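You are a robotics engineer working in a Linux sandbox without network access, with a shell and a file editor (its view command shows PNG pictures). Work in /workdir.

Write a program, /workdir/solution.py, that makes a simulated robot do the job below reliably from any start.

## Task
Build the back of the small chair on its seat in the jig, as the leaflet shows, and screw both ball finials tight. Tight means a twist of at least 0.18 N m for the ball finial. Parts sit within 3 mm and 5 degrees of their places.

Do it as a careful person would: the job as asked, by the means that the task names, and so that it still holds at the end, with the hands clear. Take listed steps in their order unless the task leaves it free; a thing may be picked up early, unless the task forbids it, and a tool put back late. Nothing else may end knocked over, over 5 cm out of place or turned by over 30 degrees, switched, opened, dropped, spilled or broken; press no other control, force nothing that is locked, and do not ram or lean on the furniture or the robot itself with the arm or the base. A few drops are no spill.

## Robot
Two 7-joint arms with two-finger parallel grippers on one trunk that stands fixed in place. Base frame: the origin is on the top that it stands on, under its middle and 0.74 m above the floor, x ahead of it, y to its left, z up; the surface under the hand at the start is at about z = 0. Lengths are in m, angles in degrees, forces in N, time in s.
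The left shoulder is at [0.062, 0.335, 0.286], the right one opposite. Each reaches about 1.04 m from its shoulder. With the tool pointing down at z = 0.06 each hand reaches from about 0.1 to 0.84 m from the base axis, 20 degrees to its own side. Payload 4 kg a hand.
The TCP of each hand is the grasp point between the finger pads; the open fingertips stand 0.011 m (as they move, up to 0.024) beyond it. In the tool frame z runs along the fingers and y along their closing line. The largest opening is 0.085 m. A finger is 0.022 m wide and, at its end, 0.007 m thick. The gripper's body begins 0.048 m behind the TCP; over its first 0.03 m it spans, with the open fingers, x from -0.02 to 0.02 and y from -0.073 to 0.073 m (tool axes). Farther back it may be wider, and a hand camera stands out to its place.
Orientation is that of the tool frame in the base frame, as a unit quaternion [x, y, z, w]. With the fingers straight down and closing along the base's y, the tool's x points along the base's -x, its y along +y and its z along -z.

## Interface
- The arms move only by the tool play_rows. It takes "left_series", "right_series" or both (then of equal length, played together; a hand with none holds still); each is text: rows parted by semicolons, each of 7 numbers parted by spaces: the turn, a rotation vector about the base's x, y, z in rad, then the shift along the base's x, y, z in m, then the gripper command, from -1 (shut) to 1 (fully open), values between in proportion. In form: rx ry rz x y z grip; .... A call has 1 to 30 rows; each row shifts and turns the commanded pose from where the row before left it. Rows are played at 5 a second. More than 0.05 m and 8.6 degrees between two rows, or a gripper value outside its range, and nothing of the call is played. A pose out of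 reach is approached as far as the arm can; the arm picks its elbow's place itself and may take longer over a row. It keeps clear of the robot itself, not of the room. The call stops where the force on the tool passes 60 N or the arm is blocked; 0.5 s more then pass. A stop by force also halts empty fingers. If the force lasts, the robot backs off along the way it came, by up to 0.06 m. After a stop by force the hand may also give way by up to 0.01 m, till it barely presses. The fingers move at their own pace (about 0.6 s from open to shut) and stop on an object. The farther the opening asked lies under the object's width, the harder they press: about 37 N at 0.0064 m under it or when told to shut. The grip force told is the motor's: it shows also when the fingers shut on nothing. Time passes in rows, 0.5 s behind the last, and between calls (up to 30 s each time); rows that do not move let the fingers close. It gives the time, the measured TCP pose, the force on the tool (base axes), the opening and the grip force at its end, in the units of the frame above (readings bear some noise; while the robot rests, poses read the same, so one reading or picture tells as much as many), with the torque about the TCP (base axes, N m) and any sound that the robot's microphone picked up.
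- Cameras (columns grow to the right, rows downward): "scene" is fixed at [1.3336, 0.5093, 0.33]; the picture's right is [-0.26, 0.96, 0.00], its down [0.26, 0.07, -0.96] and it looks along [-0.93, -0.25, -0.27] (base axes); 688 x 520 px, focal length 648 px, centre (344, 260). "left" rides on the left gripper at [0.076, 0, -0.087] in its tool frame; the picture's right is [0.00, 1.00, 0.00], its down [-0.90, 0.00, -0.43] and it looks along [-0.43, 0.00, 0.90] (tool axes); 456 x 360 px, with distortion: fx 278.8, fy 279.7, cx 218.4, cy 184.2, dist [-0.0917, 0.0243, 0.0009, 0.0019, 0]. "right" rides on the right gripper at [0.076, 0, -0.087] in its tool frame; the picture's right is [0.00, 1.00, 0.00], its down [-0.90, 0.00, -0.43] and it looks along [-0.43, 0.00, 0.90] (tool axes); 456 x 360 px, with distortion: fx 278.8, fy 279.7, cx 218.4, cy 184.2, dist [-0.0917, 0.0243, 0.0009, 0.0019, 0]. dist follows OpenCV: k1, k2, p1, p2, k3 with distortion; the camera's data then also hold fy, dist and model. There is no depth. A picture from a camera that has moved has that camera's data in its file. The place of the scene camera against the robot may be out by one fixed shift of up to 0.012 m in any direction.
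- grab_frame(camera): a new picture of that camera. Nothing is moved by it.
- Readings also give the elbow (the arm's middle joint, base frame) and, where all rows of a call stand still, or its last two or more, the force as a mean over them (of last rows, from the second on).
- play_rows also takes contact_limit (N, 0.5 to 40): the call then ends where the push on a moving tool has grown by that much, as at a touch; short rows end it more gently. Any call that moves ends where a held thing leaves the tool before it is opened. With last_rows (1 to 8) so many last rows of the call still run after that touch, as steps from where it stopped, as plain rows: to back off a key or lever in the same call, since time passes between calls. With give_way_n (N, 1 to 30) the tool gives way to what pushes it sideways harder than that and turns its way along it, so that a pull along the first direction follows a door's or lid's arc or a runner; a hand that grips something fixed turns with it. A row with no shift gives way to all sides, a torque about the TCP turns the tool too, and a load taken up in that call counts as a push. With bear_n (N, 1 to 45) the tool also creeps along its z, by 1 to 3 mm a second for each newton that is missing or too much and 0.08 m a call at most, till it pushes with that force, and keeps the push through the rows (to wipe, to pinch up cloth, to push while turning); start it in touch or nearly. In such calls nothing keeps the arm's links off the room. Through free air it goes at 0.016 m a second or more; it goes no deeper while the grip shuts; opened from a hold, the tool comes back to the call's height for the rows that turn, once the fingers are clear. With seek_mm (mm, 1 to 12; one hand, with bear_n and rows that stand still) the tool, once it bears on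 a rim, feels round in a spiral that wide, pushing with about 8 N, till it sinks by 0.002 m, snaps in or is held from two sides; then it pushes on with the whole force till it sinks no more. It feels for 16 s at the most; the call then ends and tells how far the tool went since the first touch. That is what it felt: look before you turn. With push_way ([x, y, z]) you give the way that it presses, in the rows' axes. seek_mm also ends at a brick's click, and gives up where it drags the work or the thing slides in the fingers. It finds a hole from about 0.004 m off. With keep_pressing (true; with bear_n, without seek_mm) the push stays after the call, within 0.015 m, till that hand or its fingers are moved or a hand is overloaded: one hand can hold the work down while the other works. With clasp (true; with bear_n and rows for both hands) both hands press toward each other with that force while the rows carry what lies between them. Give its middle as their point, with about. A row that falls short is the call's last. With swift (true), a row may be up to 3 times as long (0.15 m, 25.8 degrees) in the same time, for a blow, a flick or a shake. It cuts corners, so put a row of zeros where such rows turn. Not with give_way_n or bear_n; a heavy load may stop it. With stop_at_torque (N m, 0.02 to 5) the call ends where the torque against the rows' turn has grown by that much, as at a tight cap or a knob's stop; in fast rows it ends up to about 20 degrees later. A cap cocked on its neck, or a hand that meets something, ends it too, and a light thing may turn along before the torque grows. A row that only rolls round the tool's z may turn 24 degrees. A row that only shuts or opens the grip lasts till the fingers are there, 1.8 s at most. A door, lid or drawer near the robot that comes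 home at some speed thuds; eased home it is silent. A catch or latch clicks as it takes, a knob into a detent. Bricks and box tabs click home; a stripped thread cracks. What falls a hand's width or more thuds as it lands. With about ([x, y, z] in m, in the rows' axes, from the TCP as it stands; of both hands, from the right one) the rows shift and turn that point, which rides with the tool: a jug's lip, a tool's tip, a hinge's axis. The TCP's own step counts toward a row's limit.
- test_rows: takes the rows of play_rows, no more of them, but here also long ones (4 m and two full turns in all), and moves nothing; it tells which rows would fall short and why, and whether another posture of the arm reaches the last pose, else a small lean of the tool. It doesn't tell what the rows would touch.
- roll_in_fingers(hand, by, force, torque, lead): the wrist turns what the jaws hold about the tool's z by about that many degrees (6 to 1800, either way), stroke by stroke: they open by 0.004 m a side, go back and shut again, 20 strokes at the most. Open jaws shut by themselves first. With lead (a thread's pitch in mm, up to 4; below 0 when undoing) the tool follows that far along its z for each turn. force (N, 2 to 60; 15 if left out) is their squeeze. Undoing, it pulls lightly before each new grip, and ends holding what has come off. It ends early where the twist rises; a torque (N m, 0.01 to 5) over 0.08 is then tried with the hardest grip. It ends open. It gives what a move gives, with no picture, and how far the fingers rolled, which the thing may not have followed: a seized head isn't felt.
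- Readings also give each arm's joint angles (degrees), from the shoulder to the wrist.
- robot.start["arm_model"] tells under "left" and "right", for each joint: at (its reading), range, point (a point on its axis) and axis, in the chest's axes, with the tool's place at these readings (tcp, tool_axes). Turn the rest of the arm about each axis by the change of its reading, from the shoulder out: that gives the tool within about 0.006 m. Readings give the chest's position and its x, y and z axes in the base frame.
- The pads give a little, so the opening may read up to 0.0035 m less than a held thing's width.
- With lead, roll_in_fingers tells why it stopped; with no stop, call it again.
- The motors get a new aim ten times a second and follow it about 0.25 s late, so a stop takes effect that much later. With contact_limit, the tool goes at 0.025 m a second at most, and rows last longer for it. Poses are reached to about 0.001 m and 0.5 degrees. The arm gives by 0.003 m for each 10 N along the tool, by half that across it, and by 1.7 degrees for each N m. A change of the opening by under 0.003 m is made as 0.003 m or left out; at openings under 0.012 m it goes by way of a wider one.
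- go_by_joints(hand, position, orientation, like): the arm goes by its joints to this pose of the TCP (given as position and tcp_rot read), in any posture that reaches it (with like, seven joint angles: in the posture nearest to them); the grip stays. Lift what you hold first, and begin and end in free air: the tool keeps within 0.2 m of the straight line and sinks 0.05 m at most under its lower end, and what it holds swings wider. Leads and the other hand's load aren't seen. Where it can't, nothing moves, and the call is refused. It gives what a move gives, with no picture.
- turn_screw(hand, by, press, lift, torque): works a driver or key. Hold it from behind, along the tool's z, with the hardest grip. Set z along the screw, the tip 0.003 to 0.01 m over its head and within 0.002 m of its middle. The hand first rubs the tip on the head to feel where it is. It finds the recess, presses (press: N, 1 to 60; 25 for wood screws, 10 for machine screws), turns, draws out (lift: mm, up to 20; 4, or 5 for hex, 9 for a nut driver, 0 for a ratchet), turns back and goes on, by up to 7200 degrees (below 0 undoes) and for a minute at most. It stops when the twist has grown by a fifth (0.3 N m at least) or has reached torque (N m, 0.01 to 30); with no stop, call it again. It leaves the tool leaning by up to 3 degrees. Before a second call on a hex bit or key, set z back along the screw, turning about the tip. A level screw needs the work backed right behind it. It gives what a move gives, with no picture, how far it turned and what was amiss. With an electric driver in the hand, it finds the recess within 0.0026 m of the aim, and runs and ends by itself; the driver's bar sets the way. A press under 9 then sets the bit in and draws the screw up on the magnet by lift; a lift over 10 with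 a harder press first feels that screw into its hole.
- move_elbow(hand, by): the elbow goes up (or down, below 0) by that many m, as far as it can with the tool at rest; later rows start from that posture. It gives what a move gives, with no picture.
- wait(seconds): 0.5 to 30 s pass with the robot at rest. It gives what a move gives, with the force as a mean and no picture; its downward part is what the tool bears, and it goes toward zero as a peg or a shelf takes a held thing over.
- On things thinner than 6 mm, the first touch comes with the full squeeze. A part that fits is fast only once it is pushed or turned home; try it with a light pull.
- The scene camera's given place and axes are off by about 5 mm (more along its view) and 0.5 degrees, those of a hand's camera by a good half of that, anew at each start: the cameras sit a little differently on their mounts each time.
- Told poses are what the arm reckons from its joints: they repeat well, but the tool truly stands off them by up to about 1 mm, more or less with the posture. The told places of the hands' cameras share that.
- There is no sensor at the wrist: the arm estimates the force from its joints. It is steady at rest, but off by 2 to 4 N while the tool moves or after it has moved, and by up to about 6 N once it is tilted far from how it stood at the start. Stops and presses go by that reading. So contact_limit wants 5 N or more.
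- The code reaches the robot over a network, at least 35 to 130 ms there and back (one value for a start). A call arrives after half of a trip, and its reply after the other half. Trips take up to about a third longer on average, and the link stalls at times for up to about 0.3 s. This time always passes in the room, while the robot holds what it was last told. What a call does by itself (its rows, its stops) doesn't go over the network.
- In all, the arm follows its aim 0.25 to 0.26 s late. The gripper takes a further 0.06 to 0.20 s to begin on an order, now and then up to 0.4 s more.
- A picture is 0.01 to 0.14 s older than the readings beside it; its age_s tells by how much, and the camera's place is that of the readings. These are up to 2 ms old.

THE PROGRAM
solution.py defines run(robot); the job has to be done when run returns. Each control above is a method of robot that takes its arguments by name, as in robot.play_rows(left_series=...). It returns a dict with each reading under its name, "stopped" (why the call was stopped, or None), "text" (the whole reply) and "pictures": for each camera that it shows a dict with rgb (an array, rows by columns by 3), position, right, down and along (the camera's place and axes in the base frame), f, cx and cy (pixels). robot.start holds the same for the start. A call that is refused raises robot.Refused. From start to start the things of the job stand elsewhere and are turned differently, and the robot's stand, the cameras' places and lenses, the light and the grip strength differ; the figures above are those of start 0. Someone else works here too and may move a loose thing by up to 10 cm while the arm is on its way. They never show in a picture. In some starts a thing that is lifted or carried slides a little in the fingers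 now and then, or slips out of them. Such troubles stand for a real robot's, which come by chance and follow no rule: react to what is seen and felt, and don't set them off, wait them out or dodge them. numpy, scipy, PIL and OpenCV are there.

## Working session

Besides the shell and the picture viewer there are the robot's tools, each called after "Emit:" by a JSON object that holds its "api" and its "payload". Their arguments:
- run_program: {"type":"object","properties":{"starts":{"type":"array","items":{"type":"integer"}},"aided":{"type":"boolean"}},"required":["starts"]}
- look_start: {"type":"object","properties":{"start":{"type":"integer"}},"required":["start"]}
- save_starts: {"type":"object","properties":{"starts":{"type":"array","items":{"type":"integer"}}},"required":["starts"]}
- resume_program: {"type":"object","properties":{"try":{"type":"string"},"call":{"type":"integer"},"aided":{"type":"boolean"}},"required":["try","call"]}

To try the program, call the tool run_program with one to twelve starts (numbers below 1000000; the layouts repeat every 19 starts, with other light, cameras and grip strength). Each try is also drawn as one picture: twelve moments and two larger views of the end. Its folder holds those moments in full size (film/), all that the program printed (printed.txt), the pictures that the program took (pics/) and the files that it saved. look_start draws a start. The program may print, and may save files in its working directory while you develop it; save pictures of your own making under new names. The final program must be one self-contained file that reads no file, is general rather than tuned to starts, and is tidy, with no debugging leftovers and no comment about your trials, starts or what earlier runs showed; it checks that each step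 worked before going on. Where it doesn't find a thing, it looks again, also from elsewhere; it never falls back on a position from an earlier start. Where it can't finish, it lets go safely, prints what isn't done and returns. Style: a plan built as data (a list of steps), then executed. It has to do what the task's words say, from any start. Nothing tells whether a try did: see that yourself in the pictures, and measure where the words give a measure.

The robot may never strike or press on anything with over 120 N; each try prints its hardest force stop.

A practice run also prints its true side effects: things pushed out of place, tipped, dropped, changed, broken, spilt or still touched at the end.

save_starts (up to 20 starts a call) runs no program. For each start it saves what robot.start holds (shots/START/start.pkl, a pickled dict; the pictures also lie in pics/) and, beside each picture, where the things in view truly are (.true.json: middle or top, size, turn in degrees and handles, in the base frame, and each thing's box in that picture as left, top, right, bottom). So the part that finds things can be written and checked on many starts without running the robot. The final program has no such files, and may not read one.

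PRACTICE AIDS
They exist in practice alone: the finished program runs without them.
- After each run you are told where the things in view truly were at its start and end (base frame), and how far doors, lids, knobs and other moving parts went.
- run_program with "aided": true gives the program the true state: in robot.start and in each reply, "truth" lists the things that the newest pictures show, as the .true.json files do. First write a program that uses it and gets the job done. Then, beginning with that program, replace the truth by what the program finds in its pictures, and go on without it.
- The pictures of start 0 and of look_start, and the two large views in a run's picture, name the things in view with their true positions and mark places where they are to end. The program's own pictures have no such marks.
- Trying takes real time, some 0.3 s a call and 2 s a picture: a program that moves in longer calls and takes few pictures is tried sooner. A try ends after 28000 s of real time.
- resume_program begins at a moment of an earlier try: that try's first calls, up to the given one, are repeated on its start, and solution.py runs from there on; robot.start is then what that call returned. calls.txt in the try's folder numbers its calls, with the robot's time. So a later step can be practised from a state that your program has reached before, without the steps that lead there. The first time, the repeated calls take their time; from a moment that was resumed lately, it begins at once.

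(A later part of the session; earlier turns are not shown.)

```bash
cd /workdir; cat src/00_head.py src/10_solid.py src/20_kit.py
```

```text
"""Build the back of the small chair on its seat and screw both ball finials tight.

The left hand does the work. The right hand watches what it holds from the side, and helps to
turn over a rail that has fallen. Only the shapes of the kit are known beforehand: every place is
found by fitting their outlines to the pictures. Lengths are in m, angles in degrees, poses are
4 x 4 matrices in the base frame.
"""
import itertools
import math
from collections import namedtuple
from contextlib import contextmanager, suppress
from functools import lru_cache

import cv2
import numpy as np
from scipy import ndimage
from scipy.spatial import ConvexHull
from scipy.spatial.transform import Rotation

MM = 0.001
X, Y, Z = np.eye(3)
RANDOM = np.random.default_rng(0)


class Setback(Exception):
    """Something did not go as meant; the step may be tried again."""


class Slip(Setback):
    """A part has left the fingers."""


# ---------------------------------------------------------------------------------- poses

def shift(x=0.0, y=0.0, z=0.0):
    pose = np.eye(4)
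    pose[:3, 3] = x, y, z
    return pose


def turn(axis, degrees=None):
    """A turn about an axis; without degrees, the axis is a rotation vector in rad."""
    vector = np.array(axis, float) * (1.0 if degrees is None else math.radians(degrees))
    pose = np.eye(4)
    pose[:3, :3] = cv2.Rodrigues(vector)[0]
    return pose


def frame(x, z, origin):
    """The pose with this z axis, and with its x axis as near to x as can be."""
    z = unit(z)
    y = unit(np.cross(z, x))
    pose = shift(*origin)
    pose[:3, :3] = np.column_stack([np.cross(y, z), y, z])
    return pose


def unit(vectors):
    vectors = np.asarray(vectors, float)
    return vectors / (np.linalg.norm(vectors, axis=-1, keepdims=True) + 1e-12)


def inverse(pose):
    back = np.eye(4)
    back[:3, :3] = pose[:3, :3].T
    back[:3, 3] = -pose[:3, :3].T @ pose[:3, 3]
    return back


def carry(pose, points):
    return np.asarray(points, float) @ pose[:3, :3].T + pose[:3, 3]


def turn_between(start, end):
    """The rotation vector (base axes, rad) that leads from one pose to another."""
    return Rotation.from_matrix(end[:3, :3] @ start[:3, :3].T).as_rotvec()


def apart(first, second):
    """Distance and angle between two poses."""
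    return (np.linalg.norm(first[:3, 3] - second[:3, 3]),
            math.degrees(np.linalg.norm(turn_between(first, second))))


def much_alike(poses, other):
    return ((np.linalg.norm(poses[..., :3, 3] - other[:3, 3], axis=-1) < 0.02)
            & ((poses[..., :3, :3] * other[:3, :3]).sum((-1, -2)) > 2.8))


def heading(degrees):
    return np.array([math.cos(math.radians(degrees)), math.sin(math.radians(degrees)), 0.0])


def azimuth(vector):
    return math.degrees(math.atan2(vector[1], vector[0]))


def raised(poses, height):
    poses = np.array(poses)
    poses[..., 2, 3] += height
    return poses


def between(start, end, step=0.04, angle=8.0, windings=0, least=1):
    """Poses on the straight way to end, with so many extra turns about their own z."""
    swing = unit(np.cross(start[:3, 2], end[:3, 2])) * math.acos(np.clip(start[:3, 2] @ end[:3, 2], -1, 1))
    left = inverse(turn(swing) @ start) @ end
    roll = math.atan2(left[1, 0], left[0, 0]) + windings * math.tau
    way = end[:3, 3] - start[:3, 3]
    count = max(least, math.ceil(np.linalg.norm(way) / step),
                math.ceil(math.degrees(math.hypot(roll, np.linalg.norm(swing))) / angle))
    poses = []
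    for share in np.arange(1, count + 1) / count:
        pose = turn(swing * share) @ start @ turn(roll * share * Z)
        pose[:3, 3] = start[:3, 3] + share * way
        poses.append(pose)
    return poses


# --------------------------------------------------------------------------------- shapes

class Solid:
    """A union of convex pieces, each given by its corners in mm, with the rims of its holes.

    Of a creased one, the edges between a lit and a shaded face are looked for, too.
    """

    def __init__(self, pieces, holes=(), spacing=5.0, creased=False):
        self.pieces = [np.asarray(piece, float) * MM for piece in pieces]
        self.spacing = spacing * MM
        planes, edges = [], []
        for corners in self.pieces:
            hull = ConvexHull(corners)
            planes.append(np.unique(hull.equations.round(6), axis=0))
            for face, (triangle, beside) in enumerate(zip(hull.simplices, hull.neighbors)):
                for corner, other in enumerate(beside):
                    normals = hull.equations[[face, other], :3]
                    if other > face and normals[0] @ normals[1] < 0.9999:
                        edges.append((*corners[np.delete(triangle, corner)], *normals))
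        self.planes = np.vstack(planes)
        self.first_plane = np.cumsum([0] + [len(group) for group in planes[:-1]])
        self.corners = np.vstack(self.pieces)
        self.low, self.high = self.corners.min(0), self.corners.max(0)
        self.middle = (self.low + self.high) / 2
        self.edges = self._sample(edges)
        self.rims = self._sample([(rim[i - 1] * MM, rim[i] * MM, facing, facing)
                                  for rim, facing in holes for i in range(len(rim))])
        points, _, first, second = self.edges.swapaxes(0, 1)
        buried = self.within(points + MM * first, 0.1 * MM) | self.within(points + MM * second, 0.1 * MM)
        self.creases = self.edges[creased & ~buried & ((first * second).sum(1) < 0.5)]
        points = np.vstack([self.corners, points])
        cells = np.round(points / (0.7 * self.spacing))
        self.skin = points[np.unique(cells, axis=0, return_index=True)[1]]

    def _sample(self, edges):
        """Rows of (point, direction, the normals of the two faces) along the edges."""
        rows = []
        for start, end, *normals in edges:
            count = max(1, round(np.linalg.norm(end - start) / self.spacing))
            rows += [(start + (end - start) * (i + 0.5) / count, unit(end - start), *normals)
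                     for i in range(count)]
        return np.array(rows, float).reshape(-1, 4, 3)

    def within(self, points, margin):
        """Which of these points lie within margin of the solid."""
        near = ((points > self.low - margin) & (points < self.high + margin)).all(1)
        heights = points[near] @ self.planes[:, :3].T + self.planes[:, 3]
        near[near] = (np.maximum.reduceat(heights, self.first_plane, axis=1) < margin).any(1)
        return near

    def depth(self, eye, rays):
        """How many of its own lengths each ray from the eye runs before it meets the solid."""
        depths = np.full(len(rays), np.inf)
        with np.errstate(divide="ignore", invalid="ignore"):
            slabs = np.sort([(self.low - eye) / rays, (self.high - eye) / rays], axis=0)
            near = slabs[0].max(1) <= slabs[1].min(1)
            slope = rays[near] @ self.planes[:, :3].T
            reach = -(self.planes[:, :3] @ eye + self.planes[:, 3]) / slope
        enter = np.maximum.reduceat(np.where(slope < 0, reach, -np.inf), self.first_plane, axis=1)
        leave = np.minimum.reduceat(np.where(slope >= 0, reach, np.inf), self.first_plane, axis=1)
        depths[near] = np.where((enter < leave) & (enter > 0), enter, np.inf).min(1)
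        return depths


def inside(things, points, margin):
    """Which points lie within margin of any of these things, each a solid with its pose."""
    return np.any([solid.within(carry(inverse(pose), points), margin) for solid, pose in things], axis=0)


class Room:
    """Things to keep clear of."""

    def __init__(self, things):
        self.things = [(solid, inverse(pose), carry(pose, solid.skin)) for solid, pose in things]
        self.lows = np.array([carry(pose, solid.corners).min(0) for solid, pose in things])
        self.highs = np.array([carry(pose, solid.corners).max(0) for solid, pose in things])

    def clear(self, solid, pose, margin):
        corners = carry(pose, solid.corners)
        close = (self.lows < corners.max(0) + margin) & (self.highs > corners.min(0) - margin)
        back = inverse(pose)
        return not any(other.within(carry(into_other @ pose, solid.skin), margin).any()
                       or solid.within(carry(back, skin), margin).any()
                       for other, into_other, skin in itertools.compress(self.things, close.all(1)))


def box(xs, ys, zs):
    return list(itertools.product(xs, ys, zs))


def ring(radius, z, x=0.0, sides=20):
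    angles = (np.arange(sides) + 0.5) * math.tau / sides
    radius *= 2 / (1 + math.cos(math.pi / sides))
    return np.column_stack([x + radius * np.cos(angles), radius * np.sin(angles), np.full(sides, z)])


def turned(*profile, sides=20):
    """A convex piece that is round about z, from (height, radius) pairs."""
    return np.vstack([ring(radius, z, sides=sides) for z, radius in profile])


def board(thickness, *profile):
    """A convex piece of a flat board in the x-z plane, from (height, half width) pairs."""
    return [corner for z, half in profile
            for corner in box((-half, half), (-thickness / 2, thickness / 2), (z,))]


def slot(x, y, length, width, z):
    return np.array([(x + i * length / 2, y + j * width / 2, z)
                     for i, j in ((-1, -1), (1, -1), (1, 1), (-1, 1))])


def hole(diameter, x, z, y=0.0):
    return ring(diameter / 2, z, x, sides=12) + (0, y, 0)


def place(x, y, z):
    return shift(x * MM, y * MM, z * MM)


def half_turns(count):
    return [turn(Z, 360 * i / count) for i in range(count)]


# A grip: a point on the part's middle line (mm), the closing line, the width there (mm), a cost.
Grip = namedtuple("Grip", "point across width cost")


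class Kind:
    """A kind of part. Its z points up in the chair, from its foot; symmetry counts its like turns."""

    def __init__(self, name, solid, symmetry, grips, dark=False):
        self.name, self.solid, self.dark, self.grips = name, solid, dark, [Grip(*grip) for grip in grips]
        self.alike = half_turns(symmetry)
        self.round = symmetry > 4
        self.size = solid.high - solid.low
        self.axis = np.eye(3)[np.argmax(self.size)]
        self.length, self.thickness = self.size.max(), np.sort(self.size)[:2].mean()
        self.ends = solid.middle + np.outer((-0.5, 0.5), self.size * self.axis)
        faces = ConvexHull(solid.corners - solid.middle).equations
        plumb = -faces[:, :3] * faces[:, 3:]
        self.beds = faces[(plumb @ faces[:, :3].T + faces[:, 3]).max(1) < 1e-5, :3]  # the sides it can lie on


POST = Kind("post", Solid([
    box((-7, 7), (-7, 7), (0, 18)),
    box((-12, 12), (-12, 12), (18, 52)),
    turned((52, 9), (193, 8)), turned((193, 6), (220, 6), (222, 4.5)),
    turned((222, 2.5), (233, 2.5), sides=8)], spacing=3), 4,
    [((0, 0, 38), X, 24, 0)] + [((0, 0, z), across, 17, 2) for z in (75, 110, 150) for across in (X, unit(X + Y))])

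SPINDLE = Kind("spindle", Solid([
    turned((0, 3.5), (2, 5), (12, 5)), turned((12, 7.5), (18, 7.5), (23, 6)),
    turned((23, 6), (29, 7), (47, 8.5), (100, 6)), turned((100, 6), (132, 6)),
    turned((132, 4.5), (139, 4.5), (143, 2.5))], spacing=2.5), 24,
    [((0, 0, 116), X, 12, 0), ((0, 0, 85), X, 14, 1.5), ((0, 0, 47), X, 17, 2), ((0, 0, 15), X, 15, 3)])

SPLAT = Kind("splat", Solid([
    board(8, (0, 18.5), (2, 20), (12, 20)), board(8, (12, 24), (16, 24), (25, 15.5)),
    board(8, (25, 15.5), (35, 14)), board(8, (35, 14), (60, 24.5), (78, 28), (97, 24), (110, 13)),
    board(8, (110, 13), (119, 13)), board(8, (119, 13), (127.5, 20), (131, 20)),
    board(8, (131, 15), (139, 15), (143, 12))], spacing=3), 2,
    [((0, 0, 111), Y, 8, 0), ((0, 0, 78), Y, 8, 1), ((0, 0, 78), X, 56, 1),
     ((0, 0, 129), X, 40, 2), ((0, 0, 14), X, 48, 3)], dark=True)

RAIL = Kind("lower rail", Solid(
    [box((-145, 145), (-15, 15), (0, 20))],
    [(hole(18.8, x, z), facing) for x in (-125, 125) for z, facing in ((20, Z), (0, -Z))]
    + [(hole(10.6, x, 20), Z) for x in (-88, -52, 52, 88)] + [(slot(0, 0, 40.8, 8.8, 20), Z)],
    spacing=4, creased=True), 2,
    [((x, 0, 10), across, width, abs(x) / 30) for x in (0, -35, 35, -70, 70)
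     for across, width in ((Y, 30), (Z, 20))])

CREST = Kind("crest rail", Solid(
    [box((-148, 148), (-11, 11), (0, 30)),
     [(x, y, 46 - 16 * (x / 98) ** 2) for x in range(-98, 99, 14) for y in (-11, 11)]],
    [(hole(12.8, x, z), facing) for x in (-125, 125) for z, facing in ((30, Z), (0, -Z))],
    spacing=4, creased=True), 2,
    [((x, 0, 24), Y, 22, abs(x) / 30) for x in (0, -35, 35, -70, 70)] + [((0, 0, 23), Z, 46, 0)])

FINIAL = Kind("finial", Solid([
    turned((0, 10), (5, 10), (8, 7.3)), turned((8, 7.3), (14, 7.3)),
    turned(*[(24 - 13.6 * math.cos(a), 13.6 * math.sin(a)) for a in np.linspace(0.55, 2.95, 9)])],
    spacing=2), 24,
    [((0, 0, 24), X, 27, 0), ((0, 0, 19), Z, 37.5, 6)], dark=True)

# The jig with the seat in it. Its x runs along the chair's back, its y from the front to the back.
SEAT_TOP = 37
SEAT = [(side * x, y, z) for side in (-1, 1) for z in (12, SEAT_TOP) for x, y in
        [(146, 120), (150, 116)]
        + [(90 + 60 * math.cos(a), -60 - 60 * math.sin(a)) for a in np.linspace(0, math.pi / 2, 7)]]
SEAT_FACE = Solid([[(x, y, SEAT_TOP + (z - SEAT_TOP) / 100) for x, y, z in SEAT]], spacing=1000)
MORTISES = [(slot(x, 95, 14.6, 14.6, SEAT_TOP), Z) for x in (-125, 125)]
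JIG = Solid([box((-175, 175), (-145, 145), (0, 12)), SEAT]
            + [box((side * 150.5, side * 170.5), (-60, 100), (12, 24)) for side in (-1, 1)]
            + [box((-80, 80), (side * 120.5, side * 140.5), (12, 24)) for side in (-1, 1)],
            MORTISES, spacing=6)

LIGHT, DARK = [JIG, *(kind.solid for kind in (POST, SPINDLE, RAIL, CREST))], [SPLAT.solid, FINIAL.solid]

RACK = Solid([box((-90, 90), (-95, 95), (0, 24))], spacing=4)
RACK_HOLES = ([(POST, place(x, 65, 6)) for x in (-35, 35)]
              + [(SPINDLE, place(x, 0, 12)) for x in (-66, -22, 22, 66)] + [(SPLAT, place(0, -70, 12))])

LEAFLET = Solid([box((-210, 210), (-96, -93), (0,)) + box((-210, 210), (44, 47), (265,)),
                 box((-210, 210), (-93, 96), (0, 2)),
                 box((-150, 150), (-90, 90), (2,)) + box((-150, 150), (10,), (200,))], spacing=8)
TABLE = Solid([box((-2000, 2000), (-2000, 2000), (-50, 0))], spacing=4000)
BACKBOARD = Solid([box((-680, 680), (-8, 70), (0, 110))], spacing=25)  # along the table's rear edge
COLUMN = Solid([turned((0, 48), (350, 48), sides=10)], spacing=15)  # the foot of an arm
UPPER_ARM = Solid([turned((220, 72), (700, 72), sides=10)], spacing=15)  # as wide as the other arm keeps of it
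MAST_FOOT = [turned((0, 48), (42, 48)), turned((42, 42), (88, 42)), box((-120, 72), (-28, 28), (88, 110))]
MAST, ROUND_MAST = (Solid([*MAST_FOOT, turned((0, radius), (900, radius), sides=10) + (-30, -15, 0)], spacing=15)
                    for radius in (35, 50))
UNKNOWN = Solid([box((-2000, 2000), (-2000, 2000), (0, 270))], spacing=4000)  # before the first look


# Points on the edges of the open pads in the tool frame, and the ways from their dark to their bright sides.
PAD_EDGES = np.hstack([np.array([np.linspace(start, end, 14)[1:-1] * MM, [way] * 12]) * (1, side, 1)
                       for side in (-1, 1) for start, end, way in (
                           ((10.7, 43.9, 11), (10.7, 43.9, -25.9), Y), ((10.7, 43.9, -25.9), (10.7, 48.9, -25.9), Z),
                           ((10.7, 42.6, 11), (-10.7, 42.6, 11), Z), ((-10.7, 42.6, 11), (-10.7, 42.6, -18), -X))])


def fingertip(width):
    """How far the fingertips stand beyond the TCP at this opening, both in mm."""
    return 24 - 13 * (max(width - 20, 0) / 65) ** 2


@lru_cache(maxsize=None)
def gripper(width):
    """A hand up to its wrist in the tool frame, at this opening in mm."""
    half, tip = width / 2, fingertip(width)
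    finger = [box((-11, 11), (half, half + 7), (tip - 37, tip)),
              box((-13.5, 13.5), (half + 4, half + 12), (tip - 37, tip - 6))
              + box((-13.5, 13.5), (half + 22,), (tip - 32,)),
              box((-20, 20), (half + 4, half + 30), (tip - 39,))
              + box((-20, 20), (8,), (-55,)) + box((-20, 20), (8, 62 + width / 8), (-70, -92))]
    pieces = [np.multiply(piece, (1, side, 1)) for piece in finger for side in (-1, 1)]
    return Solid(pieces + [box((-20, 20), (-30, 30), (-48,)) + box((-36, 36), (-38, 38), (-95,)),
                           box((-54, 0), (-19, 19), (-120, -80)),
                           box((30, 98), (-23, 23), (-118, -78)),
                           box((0, 84), (-46, 46), (-170, -133)),
                           turned((-355, 48), (-135, 48), (-100, 40), sides=10)], spacing=7)
```

```bash
cd /workdir; cat src/30_sight.py src/50_find.py
```

```text
# ---------------------------------------------------------------------------------- sight

CAMERA = frame(Y, (-0.43, 0, 0.903), (0.076, 0, -0.0865))  # in the tool frame


class Mount:
    """A hand camera's faults: how far it sits from its told place, in its own axes, and its colour cast."""

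    def __init__(self):
        self.error, self.cast, self.dusk = np.zeros(6), 0.0, 0.0


def small_move(six):
    return shift(*six[:3]) @ turn(six[3:])


def covered(eye, points, things):
    """Which points are hidden from the eye by these things."""
    hidden = np.zeros(len(points), bool)
    for solid, pose in things:
        hidden |= solid.depth(carry(inverse(pose), eye), (points - eye) @ pose[:3, :3]) < 0.995
    return hidden


class View:
    """A picture, freed of its distortion, with the hands as they stood when it was taken."""

    def __init__(self, picture, mount, tool, hands):
        self.lens = np.array([[picture["f"], 0, picture["cx"]],
                              [0, picture.get("fy", picture["f"]), picture["cy"]], [0, 0, 1.0]])
        self.height, self.width = picture["rgb"].shape[:2]
        source = cv2.initUndistortRectifyMap(self.lens, np.array(picture.get("dist", [0.0] * 5), float),
                                             None, self.lens, (self.width, self.height), cv2.CV_32FC1)
        self.rgb = cv2.remap(np.asarray(picture["rgb"], np.uint8), *source, cv2.INTER_CUBIC,
                             borderMode=cv2.BORDER_REPLICATE)
        red, green, blue = cv2.split(cv2.GaussianBlur(self.rgb.astype(np.float32), (0, 0), 0.7))
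        self.warmth = (red - blue) / (red + blue + 20)
        self.redness = np.log((red + 10) * (blue + 10) / (green + 10) ** 2)
        self.light = np.log((red + green + blue) / 3 + 10)
        self.told = frame(picture["right"], picture["along"], carry(tool, CAMERA[:3, 3]))
        self.mount, self.hands = mount, hands

    @property
    def pose(self):
        return self.told @ small_move(self.mount.error)

    @property
    def wood(self):
        return self.warmth > self.mount.cast + 0.085

    @property
    def blue(self):
        return self.warmth < self.mount.cast - 0.08

    @property
    def dark_wood(self):
        return self.wood & (self.redness > np.median(self.redness[self.blue | ~self.blue.any()]) - 0.03)

    @property
    def white(self):
        return ~self.wood & ~self.blue & (self.light > self.mount.dusk)

    def project(self, points):
        """Pixels of points, and whether they lie in the picture."""
        seen = carry(inverse(self.pose), points) @ self.lens.T
        pixels = seen[..., :2] / np.maximum(seen[..., 2:], 0.01)
        inside = (pixels > 3).all(-1) & (pixels < (self.width - 4, self.height - 4)).all(-1)
        return pixels, inside & (seen[..., 2] > 0.02)

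    def mask(self, things, grow=0):
        """Where these things stand in the picture."""
        mask = np.zeros((self.height, self.width), np.uint8)
        for solid, pose in things:
            for piece in solid.pieces:
                corners = carry(pose, piece)
                if carry(inverse(self.pose), corners)[:, 2].min() > 0.01:
                    outline = cv2.convexHull(np.round(self.project(corners)[0]).astype(np.int32))
                    cv2.fillConvexPoly(mask, outline, 1)
        return (cv2.erode if grow < 0 else cv2.dilate)(mask, np.ones((2 * abs(grow) + 1,) * 2, np.uint8)) > 0

    def contour(self, solid, pose, others):
        """The visible points of a solid's outline and inner edges, their pixels and ways, and which are inner.

        The ways lead out of the solid's picture, or from light into shade.
        """
        eye = carry(inverse(pose), self.pose[:3, 3])
        facing = np.einsum("nij,nj->ni", solid.edges[:, 2:], eye - solid.edges[:, 0]) > 0
        edges = solid.edges[facing[:, 0] != facing[:, 1]]
        lit = edges[:, 2:][facing[facing[:, 0] != facing[:, 1]]] @ pose[2, :3] > 0.7
        rays = edges[:, 0] - eye
        out = unit(np.cross(edges[:, 1], rays))
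        out *= np.sign((out * (edges[:, 2] + edges[:, 3])).sum(1, keepdims=True))
        free = solid.depth(eye, rays + 0.3 * MM * out) > 1 + 4 * MM / np.linalg.norm(rays, axis=1)
        inner = np.vstack([solid.rims, solid.creases])
        bend = inner[:, 2] - inner[:, 3]
        shade = bend * -(bend @ pose[2, :3])[:, None]
        shade[:len(solid.rims)] = np.cross(solid.rims[:, 2], solid.rims[:, 1])
        slant = np.einsum("nij,nj->ni", inner[:, 2:], unit(eye - inner[:, 0])).min(1)
        shown = (slant > np.where(bend.any(1), 0.12, 0.5)) & (np.linalg.norm(shade, axis=1) > 0.7)
        shown &= solid.depth(eye, inner[:, 0] - eye) > 0.99
        points, along = np.vstack([edges[free], inner[shown]])[:, :2].swapaxes(0, 1)
        pixels, inside = self.project(carry(pose, points))
        tangent = self.project(carry(pose, points + MM * along))[0] - pixels
        normals = unit(tangent) @ [[0, 1], [-1, 0]]
        outward = self.project(carry(pose, points + MM * np.vstack([out[free], shade[shown]])))[0] - pixels
        normals *= np.sign((normals * outward).sum(1, keepdims=True))
        keep = inside & ~covered(self.pose[:3, 3], carry(pose, points), [*others, *self.hands])
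        if len(solid.creases):  # a lit face doesn't show against other wood
            columns, rows = np.round(pixels[keep] + 3 * normals[keep]).astype(int).T
            keep[keep] = ~(np.r_[lit[free], [False] * shown.sum()].astype(bool)[keep] & self.wood[rows, columns])
        return points[keep], pixels[keep], normals[keep], np.flatnonzero(keep) >= free.sum()

    def edges_near(self, pixels, normals, inner, reach):
        """For each pixel: how far along its normal the likeliest edge lies, and how sharp that is."""
        steps = np.arange(-reach - 1, reach + 1.01, 0.5)
        spots = (pixels[:, None] + steps[:, None] * normals[:, None]).astype(np.float32)
        sideways = (normals @ [[0, 1], [-1, 0]])[:, None].astype(np.float32)
        warmth, light = (sum(cv2.remap(image, spots + side * sideways, None, cv2.INTER_CUBIC,
                                       borderMode=cv2.BORDER_REPLICATE) for side in (-1, 0, 1)) / 3
                         for image in (self.warmth, self.light))
        cooler, dimmer, shaded = (profile[:, :-2] - profile[:, 2:] for profile in
                                  (warmth, light, np.exp(light - light.mean(1, keepdims=True))))
        sharp = np.where(inner[:, None], 0.3 * np.maximum(shaded, 0), np.maximum(cooler, 0) + 0.3 * np.abs(dimmer))
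        before, here, after = sharp[:, :-2], sharp[:, 1:-1], sharp[:, 2:]
        steps = steps[2:-2]
        peaks = here * ((here >= before) & (here > after))
        best = np.argmax(peaks * np.exp(-(steps / reach) ** 2), axis=1)
        pick = np.arange(len(best)), best
        bend = np.minimum(before[pick] - 2 * here[pick] + after[pick], -1e-6)
        return steps[best] + np.clip(0.25 * (before[pick] - after[pick]) / bend, -0.5, 0.5), peaks[pick]


Fit = namedtuple("Fit", "pose quality count")


def fit(views, solid, start, slack, others=(), about=None, reaches=(6, 4, 3, 2, 2), aim=False):
    """Move a solid till its outline lies on the edges in all views.

    slack tells how far it may be off (three lengths in mm, three angles) in the frame about.
    With aim, the turn of the views' camera on its mount is fitted along with it.
    """
    about = start @ shift(*solid.middle) if about is None else about
    local = inverse(about) @ start
    mount = views[0].mount
    sigma = np.r_[np.multiply(slack[:3], MM), np.radians(slack[3:]), [0.005 * aim] * 3] + 1e-7
    move, errors, sharpness = np.zeros(6), [], []
    for reach in reaches:
        matches = []
        for view in views:
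            points, pixels, normals, inner = view.contour(solid, about @ small_move(move) @ local, others)
            if len(points):
                offsets, sharp = view.edges_near(pixels, normals, inner, reach)
                lines = np.column_stack([normals, -(normals * pixels).sum(1) - offsets]) @ view.lens
                matches.append((view, carry(local, points), lines, sharp))
        if not matches:
            return Fit(start, 0.0, 0)
        for _ in range(3):
            stiffness = np.diag(sigma ** -2)
            pull = stiffness @ np.r_[move, mount.error[3:] * aim]
            errors, sharpness = [], []
            for view, points, lines, sharp in matches:
                into_camera = inverse(view.pose) @ about
                moved = carry(small_move(move), points)
                seen = carry(into_camera, moved)
                error = (lines * seen).sum(1) / seen[:, 2]
                by_camera = lines / seen[:, 2:]
                by_solid = by_camera @ into_camera[:3, :3]
                slope = np.hstack([by_solid, np.cross(moved - move[:3], by_solid), -np.cross(seen, by_camera)])
                weight = np.minimum(sharp / 0.06, 1) ** 2 / (1 + (error / (0.3 * reach)) ** 2) ** 2
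                stiffness += slope.T @ (slope * weight[:, None])
                pull += slope.T @ (weight * error)
                errors.append(error)
                sharpness.append(sharp)
            step = np.linalg.solve(stiffness, pull)
            move -= step[:6]
            mount.error[3:] -= step[6:] * aim
    errors, sharpness = np.concatenate(errors), np.concatenate(sharpness)
    quality = np.mean(np.exp(-(errors / 1.2) ** 2) * np.clip(sharpness / 0.025, 0, 1))
    return Fit(about @ small_move(move) @ local, float(quality), len(errors))


def calibrate(views, jig, slack):
    """Learn how a camera sits: its place from its open fingers, its turn from the jig, which is fitted too."""
    last, light = views[-1], np.mean([view.light for view in views], axis=0)
    tool = last.told @ inverse(CAMERA)
    for step in (1.5 * MM, 0.3 * MM, 0.1 * MM):
        offsets = step * np.array(box(*[range(-8, 9)] * 3))
        sides = carry(tool, [PAD_EDGES[0] + side * max(0.7 * step, 0.45 * MM) * PAD_EDGES[1] for side in (-1, 1)])
        pixels = last.project(sides[:, None] - offsets[:, None] @ last.pose[:3, :3].T)[0].astype(np.float32)
        dark, bright = (cv2.remap(light, side, None, cv2.INTER_LINEAR, borderMode=cv2.BORDER_REPLICATE)
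                        for side in pixels)
        last.mount.error[:3] += offsets[np.argmax(np.tanh((bright - dark) / 0.3).mean(1))]
        found = fit(views, JIG, jig, slack, reaches=(9, 6, 4, 3, 2, 2), aim=True)
    return found
# -------------------------------------------------------------------------------- finding

def lattice(middle, half, heights, cell):
    steps = np.arange(-half, half, cell)
    return np.stack(np.meshgrid(middle[0] + steps, middle[1] + steps, heights, indexing="ij"), -1)


def votes(views, rate, points):
    """How the views rate the pixels of these points, summed. A hand has no vote."""
    total = np.zeros(points.shape[:-1], np.float32)
    for view in views:
        pixels, inside = view.project(points)
        columns, rows = np.round(pixels[inside]).astype(int).T
        total[inside] += (rate(view) * ~view.mask(view.hands, 3))[rows, columns]
    return total


def find_table(views):
    """The space over the table, which is the hull of the largest blue patch."""
    views[0].mount.cast = np.percentile([view.warmth for view in views], 10) + 0.185
    views[0].mount.dusk = np.median(np.concatenate([view.light[view.blue] for view in views])) + 0.15
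    points = lattice(np.mean([view.pose[:3, 3] for view in views], axis=0), 1.0, [0.0], 0.01)[:, :, 0]
    blue = votes(views, lambda view: 1.5 * view.blue - 0.5, points) > 0
    labels, _ = ndimage.label(ndimage.binary_closing(blue, iterations=2))
    patch = points[labels == 1 + np.argmax(np.bincount(labels.ravel(), minlength=2)[1:])] / MM
    if len(patch) < 100:
        raise Setback("the table is not in view")
    return Solid([np.vstack([patch - 50 * Z, patch + 300 * Z])], spacing=1000)


def find_footprint(views, solid, height, shows, table, depth=np.inf):
    """The pose at which a solid's footprint, up to this depth behind its front, stands out best from the table."""
    cell, half = 5 * MM, solid.high[:2]
    points = lattice(table.middle, max(table.high - table.middle), [height], cell)[:, :, 0]
    seen = np.clip(votes(views, lambda view: 1.0 * shows(view) - view.blue, points), -1, 1)
    seen *= table.within(points.reshape(-1, 3), 0).reshape(seen.shape)
    around = lattice((0, 0), cell * round(np.hypot(*half) / cell + 6), [0.0], cell)[:, :, 0]
    best = (-np.inf, None)
    for yaw in range(0, 360, 2):
        local = carry(turn(Z, -yaw), around)[..., :2]
        beyond = np.where(local[..., 1] + half[1] < depth, (np.abs(local) - half).max(-1), np.inf)
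        core, rim = (beyond < 0) & (beyond > -0.04), (beyond > 0) & (beyond < 0.02)
        match = cv2.filter2D(seen, -1, core / core.sum() - rim / rim.sum(), borderType=cv2.BORDER_CONSTANT)
        x, y, _ = points[np.unravel_index(np.argmax(match), match.shape)]
        best = max(best, (match.max(), shift(x, y) @ turn(Z, yaw)), key=lambda option: option[0])
    return best[1]


def find_lumps(views, kind, points, table, things):
    """Clouds of the points at which the views agree on unknown wood of this kind's colour, the largest first."""
    def shows(view):
        return view.dark_wood if kind.dark else view.wood & ~view.dark_wood

    alike = [(solid, pose) for solid, pose in things if solid is LEAFLET or solid in (DARK if kind.dark else LIGHT)]
    rating = votes(views, lambda view: shows(view) & ~view.mask(alike, 3), points)
    filled = rating > 1.2
    spots, rating = points[filled], rating[filled]
    for view in views:
        rating -= 1.5 * votes([view], lambda _: ~shows(view), spots) * ~covered(view.pose[:3, 3], spots, things)
    filled[filled] = (rating > 1.2) & table.within(spots, -5 * MM) & ~inside(things, spots, 0)
    labels, count = ndimage.label(ndimage.binary_dilation(filled))
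    lumps = [points[filled & (labels == label)] for label in range(1, count + 1)]
    return sorted((lump for lump in lumps if len(lump) > 8), key=len, reverse=True)[:8]


def ridge_rating(view, kind, jig, things):
    """A function that tells for rods, given by their ends, how well they stand out from what is beside them.

    A round rod shows warmer than flat wood does. Of a rail, the shaded side that faces the camera shows.
    """
    square = bool(kind.axis[0])
    tint = -0.12 * view.light if square else view.warmth - 0.5 * view.redness + 0.1 * view.light
    tint, wood = cv2.GaussianBlur(tint, (0, 0), 1.2), view.wood | square & ~view.blue
    known = (view.mask([thing for thing in things if thing[0] in LIGHT and thing[0] is not JIG], 2)
             | view.mask([(JIG, jig)], 2) & ~view.mask([(SEAT_FACE, jig)], -2))
    weight = np.where(known, 0.55, 1) * ~view.mask([*view.hands, *(each for each in things if each[0] is LEAFLET)], 2)
    weight[[0, -1]] = weight[:, [0, -1]] = 0

    def pixels(rods):
        line = np.linspace(*view.project(rods)[0].swapaxes(0, 1), 17)[1::2]
        return tuple(np.clip(np.round(line).astype(int), 0, (view.width - 1, view.height - 1)).T[::-1])

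    def rate(rods):
        way, sight = unit(rods[:, 1] - rods[:, 0]), unit(view.pose[:3, 3] - rods.mean(1))
        aside = np.cross(way, sight)
        offsets = [0 * aside, 0.76 * unit(aside), -0.76 * unit(aside)]
        if square:
            near = unit(np.cross(way, Z))
            near *= np.sign((near * sight).sum(1, keepdims=True))
            offsets = [0.5 * near, 0 * near + 0.5 * Z, 0.9 * near - 0.5 * Z]
        on, left, right = (pixels(rods + kind.thickness * offset[:, None]) for offset in offsets)
        ridge = np.where(wood[on], np.clip((tint[on] - np.maximum(tint[left], tint[right])) / 0.04, -0.6, 1), -2)
        return (ridge * weight[on]).mean(1) * np.linalg.norm(aside, axis=1)

    return rate


def find_rods(views, kind, spot, jig, things):
    """The ends of a long light part that lies or leans near a spot, even on wood: the best of many draws."""
    ratings = [ridge_rating(view, kind, jig, things) for view in views]
    floors = RANDOM.choice([0, 12, 24, SEAT_TOP, SEAT_TOP, 80, 91], (800000, 1)) * MM
    feet = (spot + RANDOM.uniform(-0.27, 0.27, (len(floors), 3))) * (1, 1, 0) + floors * Z
    feet = feet[inside(things, feet, 2 * MM)] + kind.thickness / 2 * Z
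    ways = RANDOM.normal(size=feet.shape)
    ways[:, 2] = np.abs(ways[:, 2]) * RANDOM.choice([0, 0.2, 0.7, 3], len(ways))
    for kept, jitter in ((6000, 5 * MM), (2000, 4 * MM), (500, 2.5 * MM), (100, 1.5 * MM), (10, 0)):
        rods = np.stack([feet, feet + kind.length * unit(ways)], 1)
        for share in (0.1, 0.5, 0.9):
            rods = rods[~inside(things, (1 - share, share) @ rods, 0)]
        rods = rods[np.argsort(-sum(rate(rods) for rate in ratings))]
        distinct = np.unique(np.round(rods.mean(1) / (0.04 - 6 * jitter)), axis=0, return_index=True)[1]
        rods = rods[np.sort(distinct)[:kept]]
        feet, tops = np.repeat(rods, 120000 // kept, axis=0).swapaxes(0, 1)
        ways = tops - feet + 2 * jitter * RANDOM.normal(size=feet.shape)
        slide = 3 * unit(ways) * RANDOM.normal(size=(len(feet), 1))
        feet = feet + jitter * (RANDOM.normal(size=feet.shape) + slide) * (1, 1, 0)
    return list(rods)


def plausible(kind, found, things):
    """Whether a fit leaves the part's middle outside of all that is known."""
    core = carry(found.pose, np.linspace(*kind.ends, 11)[3:8])
    return not inside(things, core, -MM).any()


def likenesses(kind, pose):
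    """The poses that take up much the same room: rolled about the long axis, slid along it, or end for end."""
    middle = shift(*kind.solid.middle)
    rolls = [0] if kind.round else range(0, 360, 90) if kind.axis[0] else range(0, 360 // len(kind.alike), 45)
    slides, flips = ([0, -11, 11, -22, 22], [0]) if kind.axis[0] else ([0] if kind.dark else [0, -11, 11], [0, 180])
    moves = [place(*slide * kind.axis) @ turn(X, flip) @ turn(kind.axis, roll)
             for slide, flip, roll in itertools.product(slides, flips, rolls)]
    if kind is FINIAL:  # it is nearly a ball
        moves += [turn(heading(bearing), 25) for bearing in range(0, 360, 90)]
    return [pose @ middle @ move @ inverse(middle) for move in moves]


def poses_in(kind, lump):
    """The poses in which a part of this kind might make up a lump."""
    def laid(centre, way):
        level = np.cross(Z + 0.01 * X, way)
        pose = frame(way, np.cross(way, level), centre) if kind.axis[0] else frame(level, way, centre)
        return pose @ shift(*-kind.solid.middle)

    middle = lump.mean(0)
    along = np.linalg.svd(lump - middle, full_matrices=False)[2][0]
    low, high = np.percentile((lump - middle) @ along, (0.5, 99.5))
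    spare = kind.length - (high - low)
    if not -0.11 < spare < 0.6 * kind.length:
        return []
    if kind is FINIAL:
        return [laid(middle, way) for way in (Z, -Z, *map(heading, range(0, 360, 30)))]
    slides = (0, -spare / 2, spare / 2) if abs(spare) > 0.015 else (0,)
    return [pose for slide in slides
            for pose in likenesses(kind, laid(middle + along * ((low + high) / 2 + slide), along))]


def bedded(kind, pose, grounds):
    """The nearest pose in which a part lies on a ground that is under it.

    That is flat on a side if it nearly lies so, or if it seems to cut into the ground.
    """
    sides = kind.beds @ pose[:3, :3].T
    tip = np.cross(sides[np.argmin(sides[:, 2])], -Z)
    middle = shift(*carry(pose, kind.solid.middle))
    flat = middle @ turn(tip) @ inverse(middle) @ pose
    tipped = np.abs(carry(flat - pose, kind.solid.corners)[:, 2]).max() > min(0.03 * kind.length, 4.5 * MM)
    if tipped and not inside(grounds, carry(pose, kind.solid.corners), -2 * MM).any():
        flat = pose
    sky = middle[:3, 3] + 10 * Z
    rays = carry(flat, kind.solid.skin) - sky
    depths = np.min([solid.depth(carry(inverse(at), sky), rays @ at[:3, :3]) for solid, at in grounds], axis=0)
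    return raised(flat, min(sky[2] + depths * rays[:, 2] - lowest(kind.solid, flat)[2], key=abs))


def merit(found):
    return found.count * (found.quality - 0.45)


def best_fit(views, solid, guesses, slack, others, about=None, reaches=(9, 6, 4, 3, 2, 2)):
    return max((fit(views, solid, guess, slack, others, about, reaches) for guess in guesses),
               key=merit, default=Fit(None, 0.0, 0))
```

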